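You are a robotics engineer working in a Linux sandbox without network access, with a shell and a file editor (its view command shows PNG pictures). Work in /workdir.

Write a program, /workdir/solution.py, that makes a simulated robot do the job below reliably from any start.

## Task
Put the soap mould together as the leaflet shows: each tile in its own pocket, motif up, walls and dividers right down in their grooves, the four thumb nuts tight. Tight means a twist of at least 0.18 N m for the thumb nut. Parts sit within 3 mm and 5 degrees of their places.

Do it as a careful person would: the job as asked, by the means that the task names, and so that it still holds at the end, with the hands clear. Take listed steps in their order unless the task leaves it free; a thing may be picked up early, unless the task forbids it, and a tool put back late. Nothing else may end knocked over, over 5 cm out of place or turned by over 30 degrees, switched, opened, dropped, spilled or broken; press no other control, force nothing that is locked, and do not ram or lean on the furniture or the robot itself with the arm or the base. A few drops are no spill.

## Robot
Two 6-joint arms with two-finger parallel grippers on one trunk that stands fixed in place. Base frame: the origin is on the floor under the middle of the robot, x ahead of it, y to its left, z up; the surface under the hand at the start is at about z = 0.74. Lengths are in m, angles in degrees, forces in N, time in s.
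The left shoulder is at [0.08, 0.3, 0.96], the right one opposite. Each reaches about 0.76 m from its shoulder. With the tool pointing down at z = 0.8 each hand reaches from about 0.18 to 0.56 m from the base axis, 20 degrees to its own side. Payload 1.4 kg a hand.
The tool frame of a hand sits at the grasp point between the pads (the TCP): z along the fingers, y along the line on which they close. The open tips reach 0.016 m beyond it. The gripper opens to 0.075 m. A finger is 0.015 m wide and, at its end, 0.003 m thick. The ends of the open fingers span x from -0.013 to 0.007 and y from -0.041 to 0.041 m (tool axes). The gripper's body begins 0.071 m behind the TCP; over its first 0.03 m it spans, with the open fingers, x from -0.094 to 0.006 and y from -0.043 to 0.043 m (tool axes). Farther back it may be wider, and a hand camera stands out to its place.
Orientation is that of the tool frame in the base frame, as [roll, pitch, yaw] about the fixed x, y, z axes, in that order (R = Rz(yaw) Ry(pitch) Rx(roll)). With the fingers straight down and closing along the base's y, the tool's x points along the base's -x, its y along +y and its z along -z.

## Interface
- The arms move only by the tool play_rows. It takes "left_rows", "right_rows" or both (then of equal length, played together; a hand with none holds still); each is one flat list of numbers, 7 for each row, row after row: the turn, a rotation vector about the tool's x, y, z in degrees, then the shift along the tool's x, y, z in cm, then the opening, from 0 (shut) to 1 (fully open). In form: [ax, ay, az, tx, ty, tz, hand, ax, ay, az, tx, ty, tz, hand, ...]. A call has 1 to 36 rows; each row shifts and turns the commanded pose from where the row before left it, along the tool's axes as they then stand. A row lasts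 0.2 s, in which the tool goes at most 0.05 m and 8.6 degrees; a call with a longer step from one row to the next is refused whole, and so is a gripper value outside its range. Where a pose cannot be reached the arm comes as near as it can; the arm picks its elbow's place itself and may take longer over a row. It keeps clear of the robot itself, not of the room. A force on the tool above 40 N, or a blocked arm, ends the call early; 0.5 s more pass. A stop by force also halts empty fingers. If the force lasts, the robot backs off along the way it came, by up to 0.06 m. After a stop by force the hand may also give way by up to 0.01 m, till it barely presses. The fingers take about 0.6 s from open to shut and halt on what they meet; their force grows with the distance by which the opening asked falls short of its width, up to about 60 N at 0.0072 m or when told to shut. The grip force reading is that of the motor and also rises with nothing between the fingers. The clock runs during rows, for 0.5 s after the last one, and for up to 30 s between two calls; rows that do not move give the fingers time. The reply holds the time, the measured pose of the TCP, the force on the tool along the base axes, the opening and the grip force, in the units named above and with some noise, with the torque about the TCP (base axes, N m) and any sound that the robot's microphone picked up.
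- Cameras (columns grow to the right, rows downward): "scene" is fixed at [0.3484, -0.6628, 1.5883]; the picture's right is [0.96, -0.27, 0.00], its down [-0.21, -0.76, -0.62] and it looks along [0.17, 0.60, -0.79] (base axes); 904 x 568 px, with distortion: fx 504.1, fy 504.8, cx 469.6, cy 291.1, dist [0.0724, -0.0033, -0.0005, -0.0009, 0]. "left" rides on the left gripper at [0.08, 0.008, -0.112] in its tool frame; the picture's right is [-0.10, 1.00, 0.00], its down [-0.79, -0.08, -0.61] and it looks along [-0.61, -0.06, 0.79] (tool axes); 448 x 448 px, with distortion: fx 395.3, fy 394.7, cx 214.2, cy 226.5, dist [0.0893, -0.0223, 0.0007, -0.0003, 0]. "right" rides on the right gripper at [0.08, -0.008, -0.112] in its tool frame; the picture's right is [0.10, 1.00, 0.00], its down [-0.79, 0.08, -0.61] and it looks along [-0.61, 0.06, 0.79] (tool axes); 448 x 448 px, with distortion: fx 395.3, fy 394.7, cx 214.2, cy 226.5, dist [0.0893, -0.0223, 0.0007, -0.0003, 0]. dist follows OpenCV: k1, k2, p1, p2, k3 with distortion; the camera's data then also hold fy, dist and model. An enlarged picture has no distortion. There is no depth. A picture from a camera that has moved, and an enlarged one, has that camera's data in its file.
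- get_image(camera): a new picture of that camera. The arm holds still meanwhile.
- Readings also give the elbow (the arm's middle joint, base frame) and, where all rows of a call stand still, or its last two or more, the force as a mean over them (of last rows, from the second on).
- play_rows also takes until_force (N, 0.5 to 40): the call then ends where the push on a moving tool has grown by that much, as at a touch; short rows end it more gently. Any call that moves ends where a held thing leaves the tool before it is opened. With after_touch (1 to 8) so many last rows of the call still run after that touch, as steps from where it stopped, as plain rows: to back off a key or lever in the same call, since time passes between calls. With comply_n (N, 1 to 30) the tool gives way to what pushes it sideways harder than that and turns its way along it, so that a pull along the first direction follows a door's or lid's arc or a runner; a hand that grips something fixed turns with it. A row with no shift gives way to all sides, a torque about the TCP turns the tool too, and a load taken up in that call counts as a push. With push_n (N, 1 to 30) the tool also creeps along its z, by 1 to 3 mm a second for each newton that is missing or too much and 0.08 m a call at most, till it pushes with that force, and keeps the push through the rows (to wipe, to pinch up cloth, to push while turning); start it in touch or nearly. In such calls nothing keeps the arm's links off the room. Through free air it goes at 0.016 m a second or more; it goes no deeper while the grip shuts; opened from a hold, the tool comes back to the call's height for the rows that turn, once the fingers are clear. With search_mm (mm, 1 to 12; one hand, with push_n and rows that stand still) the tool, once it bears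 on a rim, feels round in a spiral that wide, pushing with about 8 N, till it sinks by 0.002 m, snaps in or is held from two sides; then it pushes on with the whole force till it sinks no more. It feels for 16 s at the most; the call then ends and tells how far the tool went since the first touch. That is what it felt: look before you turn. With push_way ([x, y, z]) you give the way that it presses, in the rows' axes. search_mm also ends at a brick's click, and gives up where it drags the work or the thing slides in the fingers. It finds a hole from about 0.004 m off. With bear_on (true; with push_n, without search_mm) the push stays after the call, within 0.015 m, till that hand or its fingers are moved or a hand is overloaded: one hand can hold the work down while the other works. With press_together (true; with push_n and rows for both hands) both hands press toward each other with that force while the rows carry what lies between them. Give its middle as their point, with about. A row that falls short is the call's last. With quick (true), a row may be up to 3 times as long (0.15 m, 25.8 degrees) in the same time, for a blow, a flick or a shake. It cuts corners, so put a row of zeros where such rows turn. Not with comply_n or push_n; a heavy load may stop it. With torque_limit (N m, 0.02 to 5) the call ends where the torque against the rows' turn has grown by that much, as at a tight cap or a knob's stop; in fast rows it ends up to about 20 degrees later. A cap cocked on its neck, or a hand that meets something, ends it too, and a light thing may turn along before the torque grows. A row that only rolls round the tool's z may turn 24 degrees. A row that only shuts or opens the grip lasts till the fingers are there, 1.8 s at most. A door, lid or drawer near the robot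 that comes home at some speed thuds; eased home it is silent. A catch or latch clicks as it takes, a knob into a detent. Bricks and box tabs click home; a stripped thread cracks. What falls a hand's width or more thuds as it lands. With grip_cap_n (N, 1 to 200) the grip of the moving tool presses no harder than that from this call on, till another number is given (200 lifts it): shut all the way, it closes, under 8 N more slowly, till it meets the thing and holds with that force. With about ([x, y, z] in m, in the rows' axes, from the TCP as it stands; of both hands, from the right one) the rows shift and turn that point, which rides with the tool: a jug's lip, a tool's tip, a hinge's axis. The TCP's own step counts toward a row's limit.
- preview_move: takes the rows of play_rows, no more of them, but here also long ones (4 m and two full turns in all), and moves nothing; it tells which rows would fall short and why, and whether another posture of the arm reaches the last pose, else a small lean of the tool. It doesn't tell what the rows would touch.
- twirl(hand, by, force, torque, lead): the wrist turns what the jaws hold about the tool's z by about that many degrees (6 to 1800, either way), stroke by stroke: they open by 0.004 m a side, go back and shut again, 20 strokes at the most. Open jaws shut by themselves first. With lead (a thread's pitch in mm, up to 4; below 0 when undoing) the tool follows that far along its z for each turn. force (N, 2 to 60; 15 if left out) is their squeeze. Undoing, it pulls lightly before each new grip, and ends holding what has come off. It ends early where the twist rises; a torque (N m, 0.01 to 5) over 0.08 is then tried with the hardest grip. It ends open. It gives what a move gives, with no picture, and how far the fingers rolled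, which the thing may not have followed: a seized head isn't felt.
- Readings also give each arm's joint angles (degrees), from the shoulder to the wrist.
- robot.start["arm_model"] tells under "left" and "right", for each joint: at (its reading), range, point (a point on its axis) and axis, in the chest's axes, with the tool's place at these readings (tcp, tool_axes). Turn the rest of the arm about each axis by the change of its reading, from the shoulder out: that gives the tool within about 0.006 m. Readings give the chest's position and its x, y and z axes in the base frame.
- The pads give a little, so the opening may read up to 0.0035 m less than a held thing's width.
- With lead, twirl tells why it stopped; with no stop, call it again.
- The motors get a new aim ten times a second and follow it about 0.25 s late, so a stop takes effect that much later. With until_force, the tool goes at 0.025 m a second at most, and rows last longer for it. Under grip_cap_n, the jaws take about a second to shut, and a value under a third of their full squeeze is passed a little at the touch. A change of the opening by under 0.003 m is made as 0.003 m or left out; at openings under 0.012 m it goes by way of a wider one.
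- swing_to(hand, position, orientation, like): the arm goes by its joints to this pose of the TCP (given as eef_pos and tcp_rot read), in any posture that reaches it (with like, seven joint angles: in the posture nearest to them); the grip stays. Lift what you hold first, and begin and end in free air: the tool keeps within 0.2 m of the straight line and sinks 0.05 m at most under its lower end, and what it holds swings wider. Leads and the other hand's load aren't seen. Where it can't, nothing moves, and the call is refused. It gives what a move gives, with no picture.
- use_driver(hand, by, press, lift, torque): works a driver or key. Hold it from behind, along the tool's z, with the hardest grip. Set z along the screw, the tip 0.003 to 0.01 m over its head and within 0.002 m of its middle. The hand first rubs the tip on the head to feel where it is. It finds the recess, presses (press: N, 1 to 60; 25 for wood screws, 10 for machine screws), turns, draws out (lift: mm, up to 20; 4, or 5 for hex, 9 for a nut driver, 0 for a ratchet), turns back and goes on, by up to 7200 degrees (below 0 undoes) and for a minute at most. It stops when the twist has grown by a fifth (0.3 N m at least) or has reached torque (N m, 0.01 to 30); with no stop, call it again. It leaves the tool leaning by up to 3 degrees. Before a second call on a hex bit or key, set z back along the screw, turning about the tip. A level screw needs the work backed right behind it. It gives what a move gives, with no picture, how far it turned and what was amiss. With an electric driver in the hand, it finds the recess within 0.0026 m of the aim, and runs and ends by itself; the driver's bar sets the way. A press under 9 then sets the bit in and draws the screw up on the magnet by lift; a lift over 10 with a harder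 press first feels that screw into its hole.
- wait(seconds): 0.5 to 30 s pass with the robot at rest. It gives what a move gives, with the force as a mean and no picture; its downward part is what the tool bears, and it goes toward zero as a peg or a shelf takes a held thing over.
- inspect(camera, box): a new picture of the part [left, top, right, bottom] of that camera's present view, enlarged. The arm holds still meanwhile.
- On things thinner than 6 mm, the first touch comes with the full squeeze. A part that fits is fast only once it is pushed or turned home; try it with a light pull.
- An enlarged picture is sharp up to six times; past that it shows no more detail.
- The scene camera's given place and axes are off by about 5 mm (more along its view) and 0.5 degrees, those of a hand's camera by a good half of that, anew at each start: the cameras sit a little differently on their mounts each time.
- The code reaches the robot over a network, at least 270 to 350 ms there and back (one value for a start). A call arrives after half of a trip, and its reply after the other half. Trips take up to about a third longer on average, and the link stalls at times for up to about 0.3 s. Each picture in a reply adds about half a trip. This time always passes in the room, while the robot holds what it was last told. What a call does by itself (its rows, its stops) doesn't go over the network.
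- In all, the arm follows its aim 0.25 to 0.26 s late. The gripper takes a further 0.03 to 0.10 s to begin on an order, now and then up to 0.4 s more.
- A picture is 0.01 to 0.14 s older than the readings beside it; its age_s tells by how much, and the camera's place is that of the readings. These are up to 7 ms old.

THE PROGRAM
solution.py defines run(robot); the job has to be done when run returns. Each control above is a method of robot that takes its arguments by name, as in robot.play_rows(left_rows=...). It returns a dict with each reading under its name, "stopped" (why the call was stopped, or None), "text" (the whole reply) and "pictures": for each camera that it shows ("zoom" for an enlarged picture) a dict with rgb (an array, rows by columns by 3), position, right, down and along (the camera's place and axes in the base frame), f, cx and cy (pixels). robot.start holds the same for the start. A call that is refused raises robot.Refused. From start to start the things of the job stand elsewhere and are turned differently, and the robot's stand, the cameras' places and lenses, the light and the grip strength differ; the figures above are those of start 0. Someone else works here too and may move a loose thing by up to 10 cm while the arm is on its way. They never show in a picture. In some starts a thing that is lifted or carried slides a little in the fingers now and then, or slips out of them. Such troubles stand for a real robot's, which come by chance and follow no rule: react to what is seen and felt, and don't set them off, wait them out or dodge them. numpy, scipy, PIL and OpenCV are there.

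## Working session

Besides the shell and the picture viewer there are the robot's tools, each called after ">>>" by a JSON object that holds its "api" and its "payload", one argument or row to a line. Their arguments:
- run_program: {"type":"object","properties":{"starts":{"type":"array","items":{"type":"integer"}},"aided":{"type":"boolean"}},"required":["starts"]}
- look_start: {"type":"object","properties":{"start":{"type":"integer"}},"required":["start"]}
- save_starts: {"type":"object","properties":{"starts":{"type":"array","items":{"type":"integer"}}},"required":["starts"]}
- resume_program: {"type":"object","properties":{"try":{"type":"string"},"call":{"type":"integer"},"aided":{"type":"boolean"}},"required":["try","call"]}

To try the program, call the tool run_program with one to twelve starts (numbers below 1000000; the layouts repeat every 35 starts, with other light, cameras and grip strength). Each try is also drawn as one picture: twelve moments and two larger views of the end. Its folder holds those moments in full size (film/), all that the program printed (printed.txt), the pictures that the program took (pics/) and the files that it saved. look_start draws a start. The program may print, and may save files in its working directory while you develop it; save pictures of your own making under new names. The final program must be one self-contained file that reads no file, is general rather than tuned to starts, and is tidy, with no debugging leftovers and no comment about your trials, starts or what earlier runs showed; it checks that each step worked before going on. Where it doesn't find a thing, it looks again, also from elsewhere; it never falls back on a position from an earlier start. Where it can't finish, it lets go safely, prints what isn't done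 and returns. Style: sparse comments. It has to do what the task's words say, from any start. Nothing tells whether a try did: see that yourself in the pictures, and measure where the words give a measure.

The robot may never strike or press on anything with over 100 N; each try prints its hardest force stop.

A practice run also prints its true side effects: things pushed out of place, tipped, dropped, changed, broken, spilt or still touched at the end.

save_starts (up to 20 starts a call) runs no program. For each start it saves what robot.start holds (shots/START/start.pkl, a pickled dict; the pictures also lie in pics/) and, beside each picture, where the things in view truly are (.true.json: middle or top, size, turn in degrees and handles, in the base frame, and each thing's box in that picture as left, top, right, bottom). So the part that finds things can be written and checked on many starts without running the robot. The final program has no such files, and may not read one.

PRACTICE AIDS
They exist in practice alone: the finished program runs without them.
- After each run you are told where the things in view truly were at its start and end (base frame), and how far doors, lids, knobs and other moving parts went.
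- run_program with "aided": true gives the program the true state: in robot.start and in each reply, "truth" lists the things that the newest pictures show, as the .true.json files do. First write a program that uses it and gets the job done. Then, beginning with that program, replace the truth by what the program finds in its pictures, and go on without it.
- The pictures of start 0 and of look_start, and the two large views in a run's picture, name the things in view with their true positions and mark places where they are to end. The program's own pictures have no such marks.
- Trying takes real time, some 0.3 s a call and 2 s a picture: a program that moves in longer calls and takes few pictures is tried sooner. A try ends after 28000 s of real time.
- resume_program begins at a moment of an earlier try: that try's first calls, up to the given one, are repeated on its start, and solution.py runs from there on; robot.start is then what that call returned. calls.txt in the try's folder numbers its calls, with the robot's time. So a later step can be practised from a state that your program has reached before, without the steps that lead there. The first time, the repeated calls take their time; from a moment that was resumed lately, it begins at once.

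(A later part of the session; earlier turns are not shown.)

```bash
cd /workdir && cat src/70_hands.py
```

```text
# ---------------------------------------------------------------- what the hands do

def spiral(part, T, radius, rows):
    """Poses that circle in on this one; a long part is also turned to and fro."""
    middle, length = (T @ part.T)[:3, 3], part.shape.size[0]
    twist = UP * 1.2 / length * (length > 0.1)
    return [shift(r * np.cos(k), r * np.sin(k)) @ about(middle, twist * r * np.sin(0.6 * k)) @ T
            for r, k in zip(np.linspace(radius, 0, rows), np.arange(rows) * np.pi / 4 + RNG.uniform(0, 6))]


class Hands(Lookout):
    def press(self, arm, poses, force):
        """Lets the tool creep straight down, till it pushes with that force, while it goes through these poses."""
        path = self.rig.reachable(arm, poses + [raised(poses[-1], -0.01)])
        way = arm.read[:3, :3].T @ unit(path.pop()[:3, 3] - path[-1][:3, 3])
        return self.rig.play({arm: path}, push_n=force, push_way=way.tolist())

    def rise(self, arm, height=HOVER):
        """Lifts the tool straight up, as far as the arm can."""
        start = arm.tool.T
        for _ in range(3):
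            risen = arm.tool.T[2, 3] - start[2, 3]
            poses = line(raised(start, risen), raised(start, height), 0.015)
            poses = poses[:np.r_[arm.ease(arm.solve(poses)) > -6 * DEG, False].argmin()]
            if poses and risen < height - 0.007:
                self.rig.follow({arm: self.rig.reachable(arm, poses)})

    def withdraw(self, arms):
        """Takes these hands, all at once, up from the table or back from the other hand, and turns their arms outwards."""
        paths = {}
        for arm in arms:
            q = arm.solve(arm.tool.T @ shift(z=-0.05))
            if arm.tool.T[2, 3] < TABLE + 0.15 or arm.ease(q) < 0:
                q = lifted(arm, arm.q, TABLE + 0.15)
            paths[arm] = self.rig.rows_through(arm, [q, q - (0.25, 0, 0, 0, 0, 0)], 0.02)
        self.rig.follow(paths)

    def approach(self, arm, thing, target, opening):
        """Brings the tool over a pose that is tied to a thing, and corrects it by what the hand's camera shows."""
        self.use(arm)
        hover = lambda: lookout(arm, raised(target(), HOVER), opening, self.around(thing))
        self.swing(arm, hover(), opening)
        for reach in (5, 2, 2):
            self.sight(arm, thing, reach)
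            if gap(arm.tool.T, hover())[0] < 0.003:
                break
            self.rig.move(arm, hover())
        return target()

    def close(self, way):
        arm, part = way.arm, way.part
        self.rig.grip({arm: 0}, grip_cap_n=200)
        if not max(-0.004, -0.6 * way.width) < arm.opening - way.width < 0.002:
            self.rig.grip({arm: way.opening})
            raise Trouble(f'the fingers missed the {part.name}')
        part.attach(arm.tool)
        middle = apply(part.T, UP * part.shape.size[2] / 2)
        across = part.T[:3, :3] @ way.grasp[:3, 1]
        part.T = shift(y=-middle[1]) @ about(middle, np.cross(across, (0, 1, 0))) @ part.T
        arm.held, arm.way, arm.width, arm.tries = part, way, arm.opening, 0

    def release(self, arm, spare=0.004):
        part, arm.held = arm.held, None
        self.rig.grip({arm: arm.width + 0.001 + spare})
        part.attach(None)

    def pick(self, way):
        arm, part, rig = way.arm, way.part, self.rig
        part.handled += 1
        F, size = stance(part)
        depth = size[2] + 0.003 - apply(inverse(F) @ way.pick(), TIPS)[:, 2].min()
        clear = lambda: shift(*depth * stance(part)[0][:3, 2]) @ way.pick()
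        self.approach(arm, part, lambda: raised(clear(), -depth), way.opening)
        T, F = way.pick(), stance(part)[0]
        rig.settle(arm, clear(), 0.001, tries=2)
        rig.move(arm, T, step=0.012)
        rig.settle(arm, T, 0.0012, tries=2)
        if gap(arm.tool.T, T)[0] > 0.004:
            raise Trouble(f'the hand does not get down to the {part.name}')
        in_mould = not gaps(size, np.array([planar(F)[0]]), planar(F)[1], [self.base]).any()
        if propped(part):
            part.T = about(F[:3, 3], F[:3, 0] * way.lean) @ part.T
            rig.move(arm, part.T @ way.grasp, step=0.006)
        self.close(way)
        self.rise(arm, SKIM if part.kind == 'nut' and upright(part) else max(HOVER, in_mould * (ENTRY[part.kind] + 0.01)))

    def put_down(self, arm, goal, blindly=False):
        part = arm.held
        self.swing(arm, raised(goal @ inverse(part.T), 0.06 if blindly else SKIM if part.kind == 'nut' else 0.02))
        if not blindly:
            self.watch([arm], part, 1, mould=False)
        T = goal @ inverse(part.T)
        self.rig.play({arm: self.rig.rows_along(arm, [raised(T, 0.008), raised(T, -0.001)], 0.005)}, until_force=18)
        if not blindly:
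            self.rig.settle(arm, T, 0.002, tries=1)
        self.release(arm, 0.008)
        part.T = flat(*part.T[:2, 3], 0, 0) @ shift(*-goal[:2, 3]) @ goal
        self.rise(arm)
        if part.kind == 'nut' and goal[2, 2] < 0.9:
            self.lose(part)
            self.search()
        else:
            part.T = stance(part)[0] if part.kind == 'nut' else part.T
            self.sight(arm, part)

    def hand_over(self, give, take, meeting):
        giver, taker, part, rig = give.arm, take.arm, give.part, self.rig
        self.pick(give)
        self.swing(giver, meeting @ give.grasp)
        self.swing(taker, part.world @ take.grasp @ shift(z=-0.05), take.opening)
        for doubt, back in ((1, 0.025), (0.5, 0)):
            self.watch([giver, taker], part, doubt, mould=False)
            rig.settle(taker, part.world @ take.grasp @ shift(z=-back), 0.0012, tries=2)
        self.close(take)
        giver.held = None
        rig.grip({giver: give.opening})
        rig.move(giver, giver.tool.T @ shift(z=-0.05))
        self.park(giver)

    def misfit(self, part, where):
        """How far the corners of the part's underside are beside their places, and how high the lowest and the highest are."""
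        points = corners(part.shape.hull[0])[::2] * (part.kind != 'nut')
        off = apply(inverse(self.base.world @ where) @ part.world, points) - points
        return abs(off[:, :2]).max(), off[:, 2].min(), off[:, 2].max()

    def seated(self, part, where):
        aside, low, high = self.misfit(part, where)
        return aside < 0.004 and low < 0.0035 and high < min(0.55 * ENTRY[part.kind], 0.005)

    def fix(self, part, slot, where):
        slot.part, part.parent, part.T = part, self.base, where.copy()

    def holding(self, arm, where, height):
        """The tool's pose that has its part that high over a place, as level as the arm's reach allows."""
        goal = self.base.world @ where
        tilt = np.cross(UP, (inverse(goal) @ arm.held.world)[:3, 2])
        return arm.first_reached([raised(goal @ pose(turn(share * tilt)) @ inverse(arm.held.T), height) for share in (0, 0.3, 0.6, 1)])

    def place(self, arm, slot, where):
        """Sets a part over its place while both cameras watch, dips it till it enters, and then works it home."""
        rig, part, entry = self.rig, arm.held, ENTRY[slot.kind]
        tool_at = functools.partial(self.holding, arm, where)
        self.use(arm)
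        self.swing(arm, arm.first_reached([tool_at(entry + height) for height in (0.012, 0.008, 0.005)]))
        arms = [arm] + [rig.other(arm)] * self.observe(rig.other(arm), self.base.world @ where, part)
        if turn_round(self.watch(arms, part, 1)[-1], part, self.things):
            arm.way.grasp, arm.way.attitude = inverse(part.T), part.world[:3, :3]
            raise Trouble(f'the {part.name} is the wrong way round')
        for height in (0.008, 0.005, 0.005):
            rig.follow({arm: rig.way_in(arm, tool_at(entry + height))})
            self.watch(arms, part, 0.5)
            if self.misfit(part, where)[0] < 0.0015:
                break
        if part.name != slot.name:
            raise Trouble(f'the tile in the hand turns out to be {part.name}')
        dips = pushes = 0
        reached = np.inf
        while not self.seated(part, where):
            aside, low, high = self.misfit(part, where)
            entered = aside < 0.004 and high < entry - (0.0015 if high - low < 0.005 else 0.01)
            nearly = dips + pushes > 2 and aside < 0.004 and low < 0.0035 and high < entry
            if entered and pushes > 3 and high < entry / 2 or part.kind == 'tile' and nearly:
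                break
            if dips > 10 or pushes > 5 or arm.pivoted() > 25 * DEG:
                raise Trouble(f'the {part.name} does not go home')
            if entered and high < reached - 0.004:
                depth = entry - 0.014 if high > entry - 0.008 > 0.03 else -0.002
                rig.play({arm: rig.rows_along(arm, [tool_at(depth)], 0.005)}, until_force=18)
                reached = high
            elif entered:
                pushes += 1
                self.press(arm, spiral(part, tool_at((low + high) / 2), min(0.001 * pushes, 0.003), 16), 8)
            elif part.kind == 'tile' and aside < 0.004 and dips % 3:
                level = lambda T: flat(*T[:2, 3], 0, yaw_of(T))
                self.press(arm, spiral(part, level(self.base.world @ where) @ inverse(level(part.world)) @ arm.tool.T, 0.005, 32), 6)
                dips += 1
            else:
                if dips:
                    rig.trim(arm, 0.7, low < entry + 0.0015)
                over, under = tool_at(entry + 0.003), tool_at(entry - 0.005)
                dip = line(over, under, 0.003) + spiral(part, under, 0.003, 20 * (dips % 3 == 2))
                rig.play({arm: rig.way_in(arm, over) + rig.reachable(arm, dip)})
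                dips, reached = dips + 1, np.inf
            self.watch(arms, part, 0.6)
        self.release(arm, 0.003)
        part.T = raised(self.base.world @ where, max(self.misfit(part, where)[1] - 0.004, 0) / 2)
        self.rise(arm)
        part.attach(self.base)
        self.watch(arms, part, 0.6)
        if not self.seated(part, where):
            part.attach(None)
            raise Trouble(f'the {part.name} does not sit right')
        self.fix(part, slot, where)

    def follow_nut(self, arm, nut):
        """Fits the mould, with the nut on its stud, to a new picture."""
        mould, before = [self.base] + self.riders(self.base), nut.T
        view = self.rig.look(arm)
        for k in (1, 3):
            priors = {nut: spread((0, 0, 1), 0), self.base: on_table(3 * k, 1.2 * k), arm.tool: spread(0.7, 0.15)}
            fit = Fit([view], mould, priors, self.things, spacing=3)
            if fit.search([self.base, arm.tool], mould, 4000 * k).search([nut], [nut], 100).refine().support()[0] > 0.48:
                arm.keep_fix()
                nut.T = before
                return
            fit.undo()
        self.lose(self.base)
        raise Trouble('the mould is not where it was')

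    def tighten(self, slot):
        """Spins a nut most of the way down with a light grip, then turns it with the full grip till it resists."""
        rig, nut = self.rig, slot.part
        nut.handled += 1
        arm, tilt, first, last, entry = strokes(rig.arms, nut)
        turning = lambda a, b, step: rig.reachable(arm, [raised(nut_pose(nut, yaw, tilt), (yaw - a) * PITCH if yaw <= a else 0.012)
                                                         for yaw in np.linspace(a, b, int(abs(a - b) / step) + 2)])
        twist = lambda: rig.reply[arm.name + '_moment'][2]
        self.use(arm)
        self.swing(arm, raised(nut_pose(nut, entry, tilt), HOVER), 0.042)
        self.follow_nut(arm, nut)
        rig.move(arm, raised(nut_pose(nut, entry, tilt), 0.015), nut_pose(nut, entry, tilt), step=0.012)
        start, idle = entry, [0.1]
        for _ in range(int(11 * 2 * np.pi / (first - last)) + 3):
            if gap(arm.tool.T, nut_pose(nut, start, tilt))[0] > 0.025:
                raise Trouble('a finger has caught on the mould')
            rig.settle(arm, nut_pose(nut, start, tilt), 0.0018, 0, tries=1)
            rig.settle(arm, nut_pose(nut, start, tilt), 0.0035, 0, tries=1)
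            if gap(arm.tool.T, nut_pose(nut, start, tilt))[0] > 0.006:
                raise Trouble('the fingers do not get round the nut')
            arm.asked, yaw = 0, last
            spinning = nut.T[2, 3] + (last - start) * PITCH > NUT_SEAT + 0.0004
            if spinning:
                stopped = rig.play({arm: turning(start, last, 13 * DEG)}, quick=True, grip_cap_n=12)
                idle.append(twist())
            else:
                rig.grip({arm: 0}, grip_cap_n=200)
                ends = np.linspace(start, last, int((start - last) / (40 * DEG)) + 2)
                for begin, yaw in zip(ends, ends[1:]):
                    stopped = rig.play({arm: turning(begin, yaw, 5 * DEG)[1:]}, onward=True, torque_limit=0.45)
                    slot.tight = 'torque' in (stopped or '') or twist() > max(np.median(idle), 0.1) + 0.26
                    if slot.tight or stopped:
                        break
            if stopped:
                yaw = last + (yaw_of(arm.tool.T @ inverse(nut_pose(nut, last, tilt))) + 0.3) % (2 * np.pi) - 0.3
            elif arm.opening < 0.018:
                slot.part, slot.tight = None, False
                self.lose(nut)
                raise Trouble('the nut is not on its stud')
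            nut.T[2, 3] = NUT_SEAT if stopped else max(nut.T[2, 3] + (yaw - start) * PITCH, NUT_SEAT)
            start = entry if slot.tight else first
            if stopped or not spinning:
                rig.grip({arm: 0.042})
            arm.asked = 0.042
            rig.follow({arm: turning(yaw, start, 22 * DEG)}, onward=True, quick=True)
            if slot.tight:
                return self.rise(arm)
            self.follow_nut(arm, nut)
        raise Trouble('a nut does not get tight')

    def slide(self, arm, thing, touch, move, hook):
        """Moves a thing along the table with the shut fingertips, which either press on it or reach behind it."""
        rig = self.rig
        thing.handled += 1
        T = self.approach(arm, thing, lambda: thing.world @ touch, 0)
        rig.move(arm, raised(T, HOVER), raised(T, 0.002), step=0.012)
        tips = apply(T, TIPS).mean(0)
        pull = apply(move, tips) - tips
        if hook:
            rig.move(arm, shift(*pull + 0.012 * unit(pull)) @ T, step=0.008)
            rig.move(arm, shift(*pull) @ T, step=0.008)
        else:
            self.press(arm, [T] * 5 + line(T, shift(*pull + 0.005 * unit(pull)) @ T, 0.008), 8 if thing is self.rack else 5)
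        thing.T = move @ thing.T
        self.rise(arm)
        if grounded(thing):
            self.sight(arm, thing, 12)
        else:
            self.lose(thing)
            self.search()

    def drag_base(self, target):
        """Pinches a stud, or if need be a nut, with each hand and takes the base as far towards the target as there is a way."""
        rig, base = self.rig, self.base
        height = max([0.062] + [t.T[2, 3] + t.shape.size[2] + 0.002 for t in self.riders(base) if t.kind != 'nut'])
        for (nuts, opening), share in itertools.product(((False, 0.026), (True, 0.042)), (1, 0.6, 0.3)):
            goal = between(base.world, target, share)
            studs = [np.r_[slot.poses[0][:2, 3], height] for slot in self.steps[-1] if nuts or not slot.part]
            grips = base_drag(rig.arms, base, goal, studs, opening, self.around(base, *self.riders(base)))
            if grips:
                break
        else:
            return
        for slot in self.steps[-1]:
            slot.tight &= not any(np.allclose(slot.poses[0][:2, 3], stud[:2]) for stud, _ in grips.values())
        self.use(rig.left)
        planned = base.world
        at = lambda arm, B: shift(*apply(B, grips[arm][0]) - apply(planned, grips[arm][0])) @ grips[arm][1]
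        for arm in rig.arms:
            self.swing(arm, raised(at(arm, base.world), 0.045), opening)
            self.sight(arm, base)
        for rise in (0.033, 0):
            rig.follow({arm: rig.rows_along(arm, [raised(at(arm, base.world), rise)], 0.012) for arm in rig.arms})
        rig.grip({arm: 0 for arm in rig.arms}, grip_cap_n=15)
        if not all(0.002 < arm.opening < opening - 0.015 for arm in rig.arms):
            raise Trouble('the fingers missed a stud')
        way = line(base.world, goal, 0.009, 3 * DEG)
        base.T = goal
        for poses in (way, [goal] * 2, [goal] * 2):
            rig.follow({arm: rig.reachable(arm, [at(arm, B) for B in poses]) for arm in rig.arms})
            if all(gap(arm.tool.T, at(arm, goal))[0] < 0.004 for arm in rig.arms):
                break
        rig.grip({arm: opening for arm in rig.arms})
        rig.follow({arm: rig.rows_along(arm, [raised(at(arm, goal), 0.045)], 0.015) for arm in rig.arms})
        self.sight(rig.right, base, 10)
```

```bash
cd /workdir && cat src/80_job.py; cat dev/debug.py dev/main.py
```

```text
# ---------------------------------------------------------------- the job

EASY, AWKWARD = 5, 14


class Job(Hands):
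    def goals(self, slot):
        return [self.base.world @ where for where in slot.poses]

    def nearest_first(self, thing):
        return sorted(self.rig.arms, key=lambda arm: np.linalg.norm(thing.world[:3, 3] - arm.foot))

    def anywhere(self, arms, part):
        return lambda spots, yaws: awkwardness(arms, part.kind, spots, yaws, 0.46)

    def relocate(self, part, cost_of, ghosts=(), suits=lambda goal: True):
        """Moves a part to a free place on the table, if there is a way."""
        goals = free_places(part, self.things + list(ghosts), self.outline, cost_of)
        for batch in (goals[:4], goals[4:12], goals[12:]):
            batch = list(filter(suits, batch))
            for arm in self.nearest_first(part) if batch else ():
                way = plan(arm, part, self.things, batch, 0.012)
                if way and way.cost < 2 * AWKWARD:
                    self.pick(way)
                    self.put_down(arm, way.goal)
                    return True
        return False

    def clear_away(self, parts, ghosts):
        """Moves parts out of the way of these shapes, and if possible also out of the rack's way."""
        lane = complex(*self.rack.world[:2, 3]) - np.linspace(0.05, 0.2, 4)[:, None]
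        for part in parts:
            reach = self.anywhere(self.nearest_first(part)[:1], part)
            if not self.relocate(part, lambda spots, yaws: reach(spots, yaws) + 3 * (abs(spots - lane).min(0) < 0.11), ghosts):
                return False
        return True

    def shove(self, thing, cost_of):
        """Slides a thing to a place where it costs less, if there is a way."""
        riders, ways = self.riders(thing), []
        for arm in self.rig.arms:
            for points, hook in contacts(arm, thing, riders):
                if hook or not (riders and ways):
                    way = slide_plan(arm, thing, riders, points, hook, self.things, self.outline, functools.partial(cost_of, arm))
                    ways += [(way[0] + (not hook) * (50 if riders else 15) + 2 * whim(thing), arm, hook, *way[1:])] if way else []
        for _, arm, hook, touch, move, blockers in sorted(ways, key=lambda way: way[0]):
            ghosts = [Thing(t.kind, between(t.world, move @ t.world, s)) for t in [thing] + riders for s in (0.33, 0.67, 1)]
            if self.clear_away(blockers, ghosts):
                self.slide(arm, thing, touch, move, hook)
                return True
        return False

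    def draw_near(self, part):
        """Slides a part that is hard to take, or the rack that it stands in, to a better place, if there is a way."""
        wanted = self.riders(self.rack) if part.parent else [part]
        limit = EASY if part.parent or grounded(part) and stance(part)[1][2] < 0.02 else 3 * AWKWARD
        if all(any((way := plan(arm, t, self.things)) and way.cost < limit for arm in self.nearest_first(t)) for t in wanted):
            return False
        reach = 0.47 if part.parent or grounded(part) else 0.62
        return self.shove(part.chain()[-1], lambda arm, moves, turns: sum(
            awkwardness([arm], t.kind, planar(t.world)[0] + moves, yaw_of(t.world) + turns, reach) for t in wanted))

    def stand_up(self, nut):
        """Sets a nut down more upright than it lies, or at least in the open, if there is a way."""
        now = np.arccos(np.clip(nut.world[2, 2], -1, 1)) / DEG
        places = free_places(Thing('nut', stance(nut)[0]), self.around(nut), self.outline, self.anywhere(self.rig.arms, nut))[::3]
        for incline in [a for a in (0, 10, 20, 90, 100, 110) if a < now - 25] + [now]:
            goals = [T @ nut_rest(incline * DEG) @ flat(0, 0, 0, spin * DEG) for T in places for spin in range(0, 180, 30 if now > 150 else 180)]
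            for arm in self.nearest_first(nut):
                way = goals and plan(arm, nut, self.things, goals, 0.012)
                if way and way.cost < 2 * AWKWARD:
                    self.pick(way)
                    self.put_down(arm, way.goal)
                    return True
        return False

    def return_rack(self):
        while self.rack_home is not None and self.rack in self.things and self.rack.handled < 12:
            off, askew = planar(self.rack.T)[0] - planar(self.rack_home)[0], wrap(yaw_of(self.rack.T) - yaw_of(self.rack_home), np.pi)
            cost_of = lambda arm, moves, turns: (abs(off + moves) / 0.005) ** 2 + ((askew + turns) / (3.2 * DEG)) ** 2
            if cost_of(None, 0, 0) < 40 or not self.shove(self.rack, cost_of):
                return

    def arrange(self):
        """Takes the base to where the arms reach all that is left to do, and moves the nuts that the mould would shut in."""
        for attempt in range(6):
            needs = []
            for slot in [s for s in self.slots if not s.done]:
                sides = {self.nearest_first(t)[0] for t in self.loose() if t.name == slot.name and slot.kind != 'nut'}
                needs.append((slot, {arm: 12 * bool(sides and arm not in sides) for arm in self.rig.arms}))
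            target, blockers = base_target(self.base, needs, self.around(self.base, *self.riders(self.base)), self.outline)
            mould = [Thing('base', target)] + [Thing(slot.kind, target @ slot.poses[0]) for slot in self.slots]
            for nut in [t for t in self.loose() if t.kind == 'nut' and t not in blockers]:
                ways = (plan(arm, nut, mould + [t for t in self.loose() if t.kind == 'nut']) for arm in self.nearest_first(nut))
                blockers += [nut] * (not any(way and way.cost < EASY for way in ways))
            ghosts = [Thing('base', between(self.base.world, target, share)) for share in (0.33, 0.67, 1)]
            stuck = [part for part in blockers if not self.clear_away([part], ghosts)]
            if attempt > 3 or not any(self.draw_near(part) for part in stuck):
                if gap(target, self.base.world)[0] < 1e-6:
                    return
                self.drag_base(target)

    def deliver(self, arm, slots):
        """Puts the part in this hand into one of the slots, or else down on the table."""
        def easiest(goals):
            poses = np.array(goals).reshape(-1, 4, 4) @ inverse(part.T)
            cost = strain(arm, poses, ENTRY[part.kind] + 0.008, 4 * DEG) + 0.3 * abs(arm.solve(poses) - arm.q).max(1) ** 2
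            cost += [max(0.002 - clearance(T, hand_points(arm.width + 0.004), self.around(part), table=False), 0) / 0.0005 for T in poses]
            return (cost + 0.05 * np.arange(len(poses))).argmin() if np.isfinite(cost).any() else None

        part = arm.held
        arm.tries += 1
        options = [(slot, where) for slot in slots if slot.name == part.name for where in slot.poses]
        if options and arm.tries <= 3 and arm.pivoted() < 25 * DEG:
            i = easiest([self.base.world @ where for _, where in options])
            if i is not None:
                return self.place(arm, *options[i])
        for blindly in (False, True)[arm.tries > 5:]:
            part.T = inverse(arm.way.grasp) if blindly else part.T
            lying = Thing(part.kind, pose(arm.way.attitude, part.world[:3, 3]))
            goals = free_places(lying, self.around(part), self.outline, self.anywhere([arm], part))
            i = easiest(goals)
            if i is not None:
                return self.put_down(arm, goals[i], blindly)
        raise Trouble(f'there is no place for the {part.name}')

    def bring(self, part, slot):
        """Makes a part ready for a slot that it cannot be taken straight to; tells whether there was a way."""
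        entry, goals = ENTRY[slot.kind], self.goals(slot)
        if self.draw_near(part):
            return True
        if part.kind == 'nut' and not upright(part):
            return self.stand_up(part)
        ways = [way for way in (plan(arm, part, self.things) for arm in self.rig.arms) if way]
        if upright(part) and 'divider' not in part.kind:
            for arm in self.rig.arms if ways else ():
                suits = lambda goal: (way := plan(arm, part, self.things, goals, entry, at=goal)) and way.cost < AWKWARD - 3
                if plan(arm, part, self.things, goals, entry, offered=True) and self.relocate(part, self.anywhere([arm], part), suits=suits):
                    return True
            return False
        for to_table in (False, True):
            for giver in [way.arm for way in ways]:
                taker = self.rig.other(giver)
                if to_table:
                    standing = Thing(part.kind, shift(0.4, 0, TABLE))
                    goals = free_places(standing, self.around(part), self.outline, self.anywhere([taker], part))[:6]
                way = goals and handover(giver, taker, part, self.things, goals, entry)
                if way:
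                    self.hand_over(*way)
                    return True
        return False

    def fill(self, slots):
        """Takes up a part for one of these slots, or does what is needed before that."""
        pairs = [(slot, part) for slot in slots for part in self.loose() if part.name == slot.name]
        for nut in [t for t in self.loose() if t.fallen and t.kind == 'nut']:
            self.scrutinise(nut)
        strays = [t for t in self.loose() if t.parent is None and not grounded(t)]
        if strays:
            top = max(strays, key=lambda t: stance(t)[0][2, 3])
            if all(part is not top for _, part in pairs):
                if self.relocate(top, self.anywhere(self.nearest_first(top)[:1], top)) or self.draw_near(top):
                    return
            pairs = [(slot, part) for slot, part in pairs if part is top] or pairs
        if not pairs:
            self.search()
            if any(t.name == slot.name for t in self.loose() for slot in slots):
                return
            raise Trouble(f'the {slots[0].name} is nowhere to be seen')
        best = None
        for rank in (0, 1):
            for slot, part in pairs:
                if upright(part) and not (best and best.cost < EASY):
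                    way = plan(self.nearest_first(part)[rank], part, self.things, self.goals(slot), ENTRY[slot.kind])
                    best = way if way and (not best or way.cost < best.cost) else best
        if not best or best.cost > AWKWARD:
            pairs.sort(key=lambda pair: np.linalg.norm(pair[1].world[:3, 3] - self.nearest_first(pair[1])[0].foot))
            if any(self.bring(part, slot) for slot, part in pairs):
                return
            if not best:
                self.arranged = None
                raise Trouble(f'no hand can bring the {pairs[0][1].name} to its place')
        elif (best.cost > EASY or best.part.parent) and self.draw_near(best.part):
            return
        self.pick(best)

    def adopt(self):
        """Counts parts that turn out to lie in their places."""
        for slot, part in itertools.product(self.due(), self.loose()):
            for where in slot.poses:
                if not slot.part and part.parent is None and part.name == slot.name:
                    aside, low, _ = self.misfit(part, where)
                    if self.seated(part, where) or part.kind == 'nut' and upright(part) and aside < 0.009 and low < 0.006:
                        self.fix(part, slot, where)

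    def advance(self):
        """Does the next thing that is due, and tells whether there was any."""
        self.adopt()
        due, holding = self.due(), [arm for arm in self.rig.arms if arm.held]
        if not due:
            return False
        if self.base not in self.things:
            self.search()
            if self.base not in self.things:
                raise Trouble('the base is nowhere to be seen')
        elif holding:
            self.deliver(holding[0], [slot for slot in due if not slot.part])
        elif self.arranged is None or gap(self.arranged, self.base.world)[0] > 0.03:
            self.arrange()
            self.arranged = self.base.world
        elif any(slot.part for slot in due):
            self.tighten(next(slot for slot in due if slot.part))
        else:
            if all(t.parent is self.base for t in self.parts if 'divider' in t.kind):
                self.return_rack()
            self.fill(due)
        return True

    def recover(self, looking=True):
        """Gets the hands clear after a trouble, and looks at what has changed."""
        rig = self.rig
        for arm in rig.arms:
            part = arm.held
            if part and (arm.opening < 0.6 * arm.width or part.parent is not arm.tool):
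                arm.held = None
                if part.parent is arm.tool:
                    self.lose(part)
            if not arm.held and arm.asked == 0 and arm.opening > 0.002:
                rig.grip({arm: arm.opening + 0.008})
            if not arm.held and arm.tool.T[2, 3] < TABLE + 0.15 and self.alarm is None:
                self.alarm = arm.tool.T[:3, 3]
        if apart(rig.left.body(), rig.right.body()) < 0.03:
            self.withdraw([arm for arm in rig.arms if not arm.held])
        for arm in sorted(rig.arms, key=lambda arm: bool(arm.held)):
            if arm.tool.T[2, 3] < TABLE + 0.15:
                self.rise(arm, HOVER + (ENTRY[arm.held.kind] if arm.held else 0))
            if rig.other(arm).held and not arm.held:
                self.park(arm)
        if looking and self.outline is None:
            self.prepare()
        elif looking and self.alarm is not None:
            self.search()

    def finish(self, troubled):
        """Puts down what is still held, and takes the hands away."""
        for _ in range(8):
            try:
                if troubled:
                    self.recover(looking=False)
                for arm in sorted(self.rig.arms, key=lambda arm: not arm.held):
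                    if arm.held:
                        self.deliver(arm, [])
                    self.park(arm)
                return
            except Exception as trouble:
                print('Trouble:', trouble)
                troubled = True

    def work(self):
        troubled, troubles = True, []
        for _ in range(300):
            try:
                if troubled:
                    self.recover()
                    troubled = False
                if not self.advance():
                    break
            except Exception as trouble:
                print('Trouble:', trouble)
                progress = [(slot.done, slot.part.T[2, 3]) for slot in self.slots if slot.part]
                troubled, troubles = True, [past for past in troubles if past[0] == progress] + [(progress, str(trouble))]
                if len(troubles) > 20 or troubles.count(troubles[-1]) > (3 if 'nowhere' in str(trouble) else 7):
                    break
        self.finish(troubled)
        left = [slot.name + ' is not ' + ('tight' if slot.part else 'in its place') for slot in self.slots if not slot.done]
        print('Not done: ' + '; '.join(left) if left else 'The mould is put together.')


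def run(robot):
    Job(robot).work()
# ======== development only
import pickle, time, os, traceback
np.set_printoptions(precision=2, suppress=True, linewidth=170)
DBG = dict(calls=0, fits=0, t0=time.time())
def say(*a): print(f"[{DBG['calls']} {time.time()-DBG['t0']:.0f}s]", *a, flush=True)
def tw(T): return to_twist(T)*[1e3,1e3,1e3,57.3,57.3,57.3]
class Tap:
    def __init__(s, robot): s._r=robot; s.start=robot.start; s.Refused=robot.Refused; s.truth={}
    def __getattr__(s, name):
        def call(**k):
            r=getattr(s._r,name)(**k); DBG['calls']+=1
            if r.get('stopped'): say('STOPPED',name,r['stopped'])
            if name=='play_rows':
                L=[l for l in r['text'].split('\n') if l.strip() and not l.startswith(('left_','right_','chest','truth','t:'))]
                key=''.join(c for c in ' '.join(L) if not c.isdigit() and c not in '.-')
                DBG.setdefault('texts',{}); DBG['texts'][key]=DBG['texts'].get(key,0)+1
                if DBG['texts'][key]<=2 or any(w in key for w in('short','sound','thud','clear')): say('TEXT',L)
            if 'truth' in r: DBG['truth']=r['truth']
            return r
        return call
def overlay(view,edges):
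    im=view.rgb[...,::-1].copy()
    for e in edges:
        if e.view is not view: continue
        for u,c,o in zip(e.uv,e.clear,e.offset):
            x,y=np.round(u).astype(int)
            if x>=0 and y>=0: im[y:y+2,x:x+2]=(255,0,255) if c>.2 and abs(o)<1 else (255,255,0)
    return im
_refine=Fit.refine
def refine(self,*a,**k):
    _refine(self,*a,**k)
    import sys
    who=sys._getframe(1).f_code.co_name
    if who in DBG.get('quiet',()): return self
    DBG['fits']+=1; os.makedirs('fits',exist_ok=True)
    cv2.imwrite(f"fits/{DBG['calls']:04d}_{who}.jpg",np.hstack([cv2.resize(overlay(v,self.edges),None,fx=448/v.rgb.shape[0],fy=448/v.rgb.shape[0]) for v in self.views]))
    moved={n:tw(inverse(self.start[n])@n.T) for n in self.priors}
    main=[t for t in self.things if t in self.priors and (t.parent is None or not isinstance(t.parent,Thing))][:3]
    say(' fit',who,'%.2f/%d'%self.support(),'|'.join(f"{t.name} %.2f/%d {moved[t].round(1)}"%self.support(t) for t in main),*[moved[n].round(1) for n in moved if not isinstance(n,Thing)])
    return self
Fit.refine=refine
_play=Rig.play
def play(self,paths,**o):
    r=_play(self,paths,**o)
    if 'torque_limit' in o or o.get('grip_cap_n')==12:
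        for arm in paths: say('  twist',*o.values(),self.reply[arm.name+'_moment'],'w %.1f'%(arm.opening*1e3),self.reply[arm.name+'_finger_force'])
    if 'push_n' in o or DBG.get('verbose'):
        for arm,p in paths.items(): say('  play',arm.name,len(p),'pos',arm.tool.T[:3,3]*1e3,'off',(arm.read[:3,3]-p[-1][:3,3])*1e3,(rotvec(arm.read[:3,:3]@p[-1][:3,:3].T)/DEG).round(1),'F',self.reply[arm.name+'_ft_force'],'w %.1f'%(arm.opening*1e3))
    return r
Rig.play=play
def truth_things(truth):
    out=[]
    for t in truth:
        n=t['name']; kind={'mould base':'base','clamp bar':'bar','thumb nut':'nut'}.get(n,'tile' if 'tile' in n else n)
        out.append(Thing(kind,flat(*t['centre'][:2],t['foot_top_z'][0],(t['yaw']+90*(kind=='tile'))*DEG),n.split()[0] if kind=='tile' else kind))
    return out
def checkpoint(job):
    r=job.rig.robot; job.rig.robot=None; rep=job.rig.reply; job.rig.reply=None
    os.makedirs('ck',exist_ok=True); open(f"ck/{DBG['calls']}.pkl",'wb').write(dumps(job)); job.rig.robot=r; job.rig.reply=rep
import io
class _P(pickle.Pickler):
    def persistent_id(s,o):
        if isinstance(o,type) and o.__name__ in globals() and globals()[o.__name__] is o: return ('c',o.__name__)
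        if isinstance(o,Shape): return ('s',[k for k,v in SHAPES.items() if v is o][0])
    def reducer_override(s,o):
        if not isinstance(o,type) and type(o).__name__ in globals() and globals()[type(o).__name__] is type(o) and hasattr(o,'__dict__'):
            import copyreg; return copyreg._reconstructor,(type(o),object,None),o.__dict__
        return NotImplemented
class _U(pickle.Unpickler):
    def persistent_load(s,p): return globals()[p[1]] if p[0]=='c' else SHAPES[p[1]]
def dumps(o): b=io.BytesIO(); _P(b).dump(o); return b.getvalue()
def restore(path,robot):
    job=_U(open(path,'rb')).load(); job.rig.robot=robot
    for t in [job.base,job.rack]+job.parts: t.__dict__.setdefault('fallen',0)
    DBG['calls']=int(os.path.basename(path)[:-4])
    DECK.T = shift(*np.mean([apply(arm.links[0], arm.foot) - arm.foot for arm in job.rig.arms], 0)[:2], TABLE)
    if robot is not None and 'left_eef_pos' in robot.start: job.rig.update(robot.start)
    return job

def resume(robot):
    import glob
    t=robot.start['t'] if 't' in robot.start else float(robot.start['text'].split('t: ')[1].split()[0])
    if t==0: return None
    best=[]
    for f in glob.glob('/workdir/runs/*/ck/*.pkl'):
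        n=int(os.path.basename(f)[:-4]); c=os.path.dirname(f)+'/../calls.txt'
        if not os.path.exists(c): continue
        for l in open(c):
            w=l.split()
            if w and w[0]==str(n) and abs(float(w[1])-t)<0.06: best.append(f)
    f=sorted(best)[-1]; job=restore(f,robot); say('resumed',f); return job
# ======== dev main
import resource, sys, builtins
DBG['quiet']=('examine','find_mount')
def xy(T): return '(%.3f,%.3f,%.3f,%.0f)'%(T[0,3],T[1,3],T[2,3],yaw_of(T)/DEG)
def show(a):
    if isinstance(a,Arm): return a.name
    if isinstance(a,Thing): return a.name+xy(a.world)
    if isinstance(a,Slot): return 'slot '+a.name
    if isinstance(a,Plan): return f'{a.arm.name} {show(a.part)} cost {a.cost:.1f} lean {a.lean/DEG:.0f} tilt {np.arccos(-a.grasp[2,2])/DEG:.0f} at {a.grasp[0,3]*1e3:.0f} open {a.opening*1e3:.0f}'
    if isinstance(a,np.ndarray) and a.shape==(4,4): return xy(a)
    return ''
def logged(name):
    f=getattr(Job,name)
    def g(self,*a,**k):
        say('>',name,*map(show,a))
        try: return f(self,*a,**k)
        except Trouble as e:
            if not hasattr(e,'told'): e.told=1; say('!! in',name,e)
            raise
    setattr(Job,name,g)
for _n in 'spot_base calibrate search pick put_down hand_over place tighten slide drag_base arrange recover lose return_rack bring stand_up scrutinise draw_near'.split(): logged(_n)
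_misfit=Job.misfit
def misfit(self,part,where):
    m=_misfit(self,part,where); s='misfit %s'%tw(inverse(self.base.world@where)@part.world).round(1)
    if s!=DBG.get('last') and m[0]<0.03: say('  ',s,'xy %.1f z %.1f..%.1f'%tuple(np.array(m)*1e3))
    DBG['last']=s; return m
Job.misfit=misfit
_search=Job.search
def search(self,*a,**k):
    before=set(self.things); _search(self,*a,**k); say('  found',*[show(t) for t in self.things if t not in before],'LOST',[t.name for t in self.lost()])
Job.search=search
_advance=Job.advance
class Stop(BaseException): pass
def advance(self):
    checkpoint(self)
    if DBG.get('until') and DBG['until'](self) or time.time()-DBG['t0']>DBG.get('limit',1e9): raise Stop
    return _advance(self)
Job.advance=advance
def run(robot):
    robot=Tap(robot); job=resume(robot) or Job(robot)
    try: job.work()
    except Stop: say('stop')
    except Exception: traceback.print_exc(file=sys.stdout)
    say('END',sum(s.done for s in job.slots),'done; MB',resource.getrusage(0).ru_maxrss//1024,'cpu %.0f'%time.process_time())
    print(' '*2100+'.')
def print(*a,**k):
    if len(a)==2 and isinstance(a[1],Exception) and not isinstance(a[1],Trouble): builtins.print('CRASH',traceback.format_exc())
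    builtins.print(*a,**k)
```

```bash
cd /workdir && grep -n -E '^\[[0-9]+ [0-9]+s\] (>|!!|STOPPED|  found)' runs/063_start241/printed.txt | awk -F'[][ ]' '$2>=440 && $2<=620' | cut -c1-220 | head -60; ls runs/063_start241/ck | sort -n | tr '\n' ' '
```

```text
218:[440 796s] > place left slot end wall (0.089,0.000,0.020,90)
233:[463 846s] > pick left end wall(0.512,0.168,0.740,-84) cost 0.0 lean 0 tilt 5 at -1 open 30
236:[473 858s] > place left slot end wall (-0.089,0.000,0.020,-90)
251:[496 916s] > draw_near long divider(0.596,0.128,0.746,-91)
252:[496 924s] > pick left nut(0.519,0.305,0.740,30) cost 0.0 lean 0 tilt 5 at -0 open 42
254:[505 934s] > put_down left (0.441,0.238,0.740,20)
257:[511 941s] > slide left rack(0.635,0.127,0.740,-91) (-0.040,-0.011,0.036,170) (0.003,-0.122,0.000,23) 
263:[523 960s] > lose rack(0.536,0.249,0.740,-68)
264:[523 960s] !! in slide the rack is not where it was
266:[523 960s] > recover
267:[524 962s] > search
268:[530 992s]   found rack(0.547,0.244,0.740,93) long divider(0.587,0.255,0.746,93) cross divider(0.546,0.243,0.746,93) cross divider(0.508,0.250,0.746,93) LOST []
269:[530 992s] > draw_near long divider(0.587,0.255,0.746,93)
270:[530 992s] > pick left long divider(0.587,0.255,0.746,93) cost 0.4 lean 0 tilt 15 at 3 open 23
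274:[542 1007s] > place left slot long divider (0.000,0.000,0.020,180)
291:[568 1055s] > draw_near cross divider(0.508,0.247,0.746,93)
292:[568 1055s] > pick left cross divider(0.508,0.247,0.746,93) cost 1.3 lean 0 tilt 20 at 23 open 23
296:[582 1070s] > place left slot cross divider (0.029,0.000,0.020,90)
57.pkl 67.pkl 157.pkl 184.pkl 194.pkl 214.pkl 224.pkl 238.pkl 250.pkl 273.pkl 283.pkl 297.pkl 306.pkl 320.pkl 332.pkl 352.pkl 363.pkl 389.pkl 398.pkl 433.pkl 440.pkl 463.pkl 473.pkl 496.pkl 530.pkl 542.pkl 568.pkl 582.pkl 623.pkl 644.pkl 650.pkl 660.pkl 702.pkl 709.pkl 716.pkl 724.pkl 735.pkl 785.pkl 798.pkl 842.pkl 856.pkl 900.pkl 914.pkl 959.pkl 971.pkl 1015.pkl 1029.pkl 1073.pkl 1084.pkl 1128.pkl 1141.pkl 
```

```bash
cd /workdir && grep -n -E '^\[' runs/063_start247/printed.txt | awk -F'[][ ]' '$2>=757 && $2<=800' | cut -c1-260 | head -60; sed -n 1,140p src/30_arm.py | grep -n "def \|class "; sed -n '/^class Rig/,$p' src/30_arm.py
```

```text
389:[757 1661s]  fit watch 0.79/711 base 0.00/0 [ 0.1 -0.   0.   0.   0.  -0. ] [ 0.2 -0.   0.4 -0.1 -0.  -0. ] [-0.   0.1  0.   0.1  0.   0. ]
390:[757 1661s]    misfit [ 0.3  0.6  0.2  4.6 -1.1  0. ] xy 0.6 z 0.2..0.2
391:[757 1661s] > tighten slot nut
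392:[760 1667s]  fit follow_nut 0.74/938 base 0.91/119 [-5.1  1.9  0.   0.   0.   0.3] [ 0.7  0.2  1.6 -0.4 -0.   0.1]
393:[763 1676s]   twist True 12 [-0.11, 0.03, 0.07] w 23.7 13.9
394:[765 1681s]  fit follow_nut 0.77/904 base 0.90/248 [-4.9 -3.1  0.   0.   0.   0.9] [ 0.8  0.1  1.6  0.1  0.1 -0. ]
395:[768 1692s]   twist True 12 [0.01, -0.08, 0.01] w 0.0 44.9
396:[768 1692s] > lose nut(0.521,-0.070,0.826,-45)
397:[768 1692s] !! in tighten the nut is not on its stud
399:[768 1692s] > recover
400:[768 1692s] > search
401:[775 1712s] > lose base(0.429,0.027,0.740,-85)
402:[783 1741s]   found nut(0.509,0.105,0.816,0) LOST []
403:[783 1741s] > arrange
404:[783 1741s] > drag_base (0.431,-0.044,0.740,-170)
405:[783 1742s] > drag_base (0.415,-0.048,0.740,-173)
406:[783 1742s] > drag_base (0.434,-0.042,0.740,-168)
407:[783 1743s] > drag_base (0.429,-0.042,0.740,-171)
408:[783 1744s] > drag_base (0.435,-0.045,0.740,-167)
409:[783 1745s] > drag_base (0.417,-0.055,0.740,-174)
410:[783 1746s] > return_rack
411:[783 1746s] > scrutinise nut(0.509,0.105,0.816,0)
412:[793 1767s] > bring nut(0.507,0.102,0.822,0) slot nut
413:[793 1767s] > draw_near nut(0.507,0.102,0.822,0)
414:[793 1767s] > bring nut(0.507,0.102,0.822,0) slot nut
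415:[793 1767s] > draw_near nut(0.507,0.102,0.822,0)
416:[793 1767s] > bring nut(0.507,0.102,0.822,0) slot nut
417:[793 1767s] > draw_near nut(0.507,0.102,0.822,0)
419:[793 1767s] > recover
420:[793 1767s] > arrange
421:[793 1767s] > drag_base (0.425,-0.052,0.740,-169)
422:[793 1768s] > drag_base (0.430,-0.056,0.740,-164)
423:[793 1769s] > drag_base (0.428,-0.040,0.740,-172)
424:[793 1770s] > drag_base (0.416,-0.038,0.740,-176)
425:[793 1771s] > drag_base (0.421,-0.045,0.740,-170)
426:[793 1771s] > drag_base (0.429,-0.061,0.740,-165)
427:[793 1772s] > return_rack
428:[793 1772s] > bring nut(0.507,0.102,0.822,0) slot nut
429:[793 1772s] > draw_near nut(0.507,0.102,0.822,0)
430:[793 1772s] > bring nut(0.507,0.102,0.822,0) slot nut
431:[793 1772s] > draw_near nut(0.507,0.102,0.822,0)
432:[793 1773s] > bring nut(0.507,0.102,0.822,0) slot nut
433:[793 1773s] > draw_near nut(0.507,0.102,0.822,0)
435:[793 1773s] > recover
436:[793 1773s] > arrange
437:[793 1773s] > drag_base (0.421,-0.037,0.740,-173)
438:[793 1773s] > drag_base (0.428,-0.071,0.740,-159)
439:[793 1774s] > drag_base (0.423,-0.053,0.740,-170)
440:[793 1775s] > drag_base (0.416,-0.045,0.740,-173)
441:[793 1776s] > drag_base (0.428,-0.036,0.740,-173)
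442:[793 1777s] > drag_base (0.426,-0.072,0.740,-164)
443:[793 1777s] > return_rack
444:[793 1778s] > bring nut(0.507,0.102,0.822,0) slot nut
445:[793 1778s] > draw_near nut(0.507,0.102,0.822,0)
446:[793 1778s] > bring nut(0.507,0.102,0.822,0) slot nut
447:[793 1778s] > draw_near nut(0.507,0.102,0.822,0)
448:[793 1778s] > bring nut(0.507,0.102,0.822,0) slot nut
449:[793 1778s] > draw_near nut(0.507,0.102,0.822,0)
451:[793 1778s] > recover
452:[793 1778s] > arrange
9:class Trouble(Exception):
13:def camera_pose(picture):
17:def hand_things(T, opening):
21:class Arm:
24:    def __init__(self, name):
43:    def forget(self):
47:    def flawed_links(self, flaws):
54:    def forward(self, q, links=None):
63:    def limbs(self, q):
70:    def body(self):
73:    def backward(self, T):
89:    def true_posture(self, q, links):
98:    def truly(self, q):
101:    def solve(self, T):
109:    def ease(self, q):
113:    def first_reached(self, poses):
116:    def pivoted(self):
120:    def take(self, read):
124:    def keep_fix(self):
131:    def linearise(self, q):
139:    def camera_doubt(self, q):
class Rig:
    """Talks to the robot."""

    def __init__(self, robot):
        self.robot = robot
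        self.left, self.right = self.arms = Arm('left'), Arm('right')
        self.scene = Node(camera_pose(robot.start['pictures']['scene']))
        self.update(robot.start)
        for arm in self.arms:
            arm.aimed = arm.read

    def other(self, arm):
        return self.arms[arm is self.left]

    def update(self, reply):
        self.reply = reply
        for arm in self.arms:
            roll, pitch, yaw = np.array(reply[arm.name + '_tcp_rot']) * DEG
            arm.q = np.delete(reply[arm.name + '_joint angles'], 2) * DEG
            arm.take(pose(turn((0, 0, yaw)) @ turn((0, pitch, 0)) @ turn((roll, 0, 0)), reply[arm.name + '_eef_pos']))
            arm.opening = reply[arm.name + '_opening']
            arm.aim = arm.read
        return reply

    def play(self, paths, onward=False, **options):
        """Plays paths of poses, given as the readings would have them, and tells why they were stopped, if so.

        A path makes up for the error that the last one left, unless it goes onward from where that one aimed."""
        for arm in paths if onward else ():
            arm.aim = arm.aimed
        paths = {arm: line(arm.aim, path[0], 0.04, 8 * DEG) + list(path[1:]) for arm, path in paths.items()}
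        count = max(map(len, paths.values()))
        for first in range(0, count, 36):
            rows, aims = {}, {}
            for arm, path in paths.items():
                poses = [arm.aim] + [path[min(i, len(path) - 1)] for i in range(first, min(first + 36, count))]
                steps = np.array([to_twist(inverse(a) @ b) for a, b in zip(poses, poses[1:])])
                table = np.c_[steps[:, 3:] / DEG, steps[:, :3] * 100, np.full(len(steps), arm.asked / WIDEST)]
                rows[arm.name + '_rows'], aims[arm] = np.round(table, 5).ravel().tolist(), poses[-1]
            stopped = self.update(self.robot.play_rows(**rows, **options))['stopped']
            if 'meet the other arm' in self.reply['text']:
                raise Trouble("the arms are in each other's way")
            for arm, aim in aims.items():
                arm.aimed = arm.read if stopped else aim
            for arm in self.arms:
                if arm.held and arm.opening < 0.6 * arm.width:
                    raise Trouble(f'the {arm.held.name} slipped out of the fingers')
            if stopped:
                return stopped
            for arm in aims if first + 36 < count else ():
                arm.aim = arm.aimed

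    def rows_through(self, arm, postures, step):
        """Poses for a way through these postures, straight in the joints' space."""
        path, last = [], arm.q
        for q in postures:
            fine = arm.forward(np.linspace(last, q, 9))
            lengths = [max(np.array(gap(a, b)) / (step, step * 7.5 * DEG / 0.04)) for a, b in zip(fine, fine[1:])]
            path += list(arm.forward(np.linspace(last, q, int(8 * max(lengths)) + 2)[1:]))
            last = q
        return path

    def rows_along(self, arm, poses, step):
        """Poses for a way that is truly straight between these poses."""
        path = [arm.tool.T]
        for T in poses:
            path += line(path[-1], T, step)
        return self.reachable(arm, path[1:])

    def reachable(self, arm, poses):
        """True poses as the readings would have them."""
        postures = arm.solve(poses)
        if arm.ease(postures).min() < -6 * DEG:
            raise Trouble(f'the {arm.name} arm cannot reach there')
        return list(arm.forward(postures))

    def follow(self, paths, **options):
        stopped = self.play(paths, **options)
        if stopped:
            raise Trouble(stopped)

    def move(self, arm, *poses, step=0.02, **options):
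        self.follow({arm: self.rows_along(arm, poses, step)}, **options)

    def settle(self, arm, T, within=0.7 * MM, lever=0.05, tries=3):
        """Corrects the tool's pose till it is that near, for points as far from it as the lever."""
        for _ in range(tries):
            offset, angle = gap(arm.tool.T, T)
            if np.hypot(offset, angle * lever) < within:
                break
            self.move(arm, T)

    def way_in(self, arm, T):
        """Poses that lead up and come down to this one from the same side in every joint, so that friction and play act alike."""
        q, above = arm.solve([T, raised(T, 0.01)])
        way = (above - q) * (0, 1, 1, 1, 0, 0)
        way = np.where(way < 0, -1, 1) * np.clip(abs(way), SLACK, 4 * DEG)
        clear = [raised(arm.aim, T[2, 3] - arm.tool.T[2, 3] + 0.004)] * int(arm.tool.T[2, 3] < T[2, 3])
        return clear + line(clear[0] if clear else arm.aim, arm.forward(q + way), 0.02) + list(arm.forward(q + np.outer((1, 0.5, 0), way)))

    def trim(self, arm, share, touching):
        """Lets the next move make up for only a share of the last one's error and, after a touch, hardly press any harder."""
        arm.aim = between(arm.aimed, arm.read, share)
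        arm.aim[2, 3] = min(arm.read[2, 3], arm.aimed[2, 3] + (0.001 if touching else np.inf))

    def grip(self, widths, **options):
        for arm, width in widths.items():
            arm.asked = float(np.clip(width, 0, WIDEST))
        self.play({arm: [arm.aimed] * (3 if arm.asked == 0 else 1) for arm in widths}, onward=True, **options)

    def picture(self, camera, box=None):
        if box is None:
            return self.robot.get_image(camera=camera)['pictures'][camera]
        return self.robot.inspect(camera=camera, box=[int(round(b)) for b in box])['pictures']['zoom']

    def look(self, arm, box=None):
        return View(self.picture(arm.name, box), arm.camera, self.other(arm).body()).mask_gripper(arm.opening)
```

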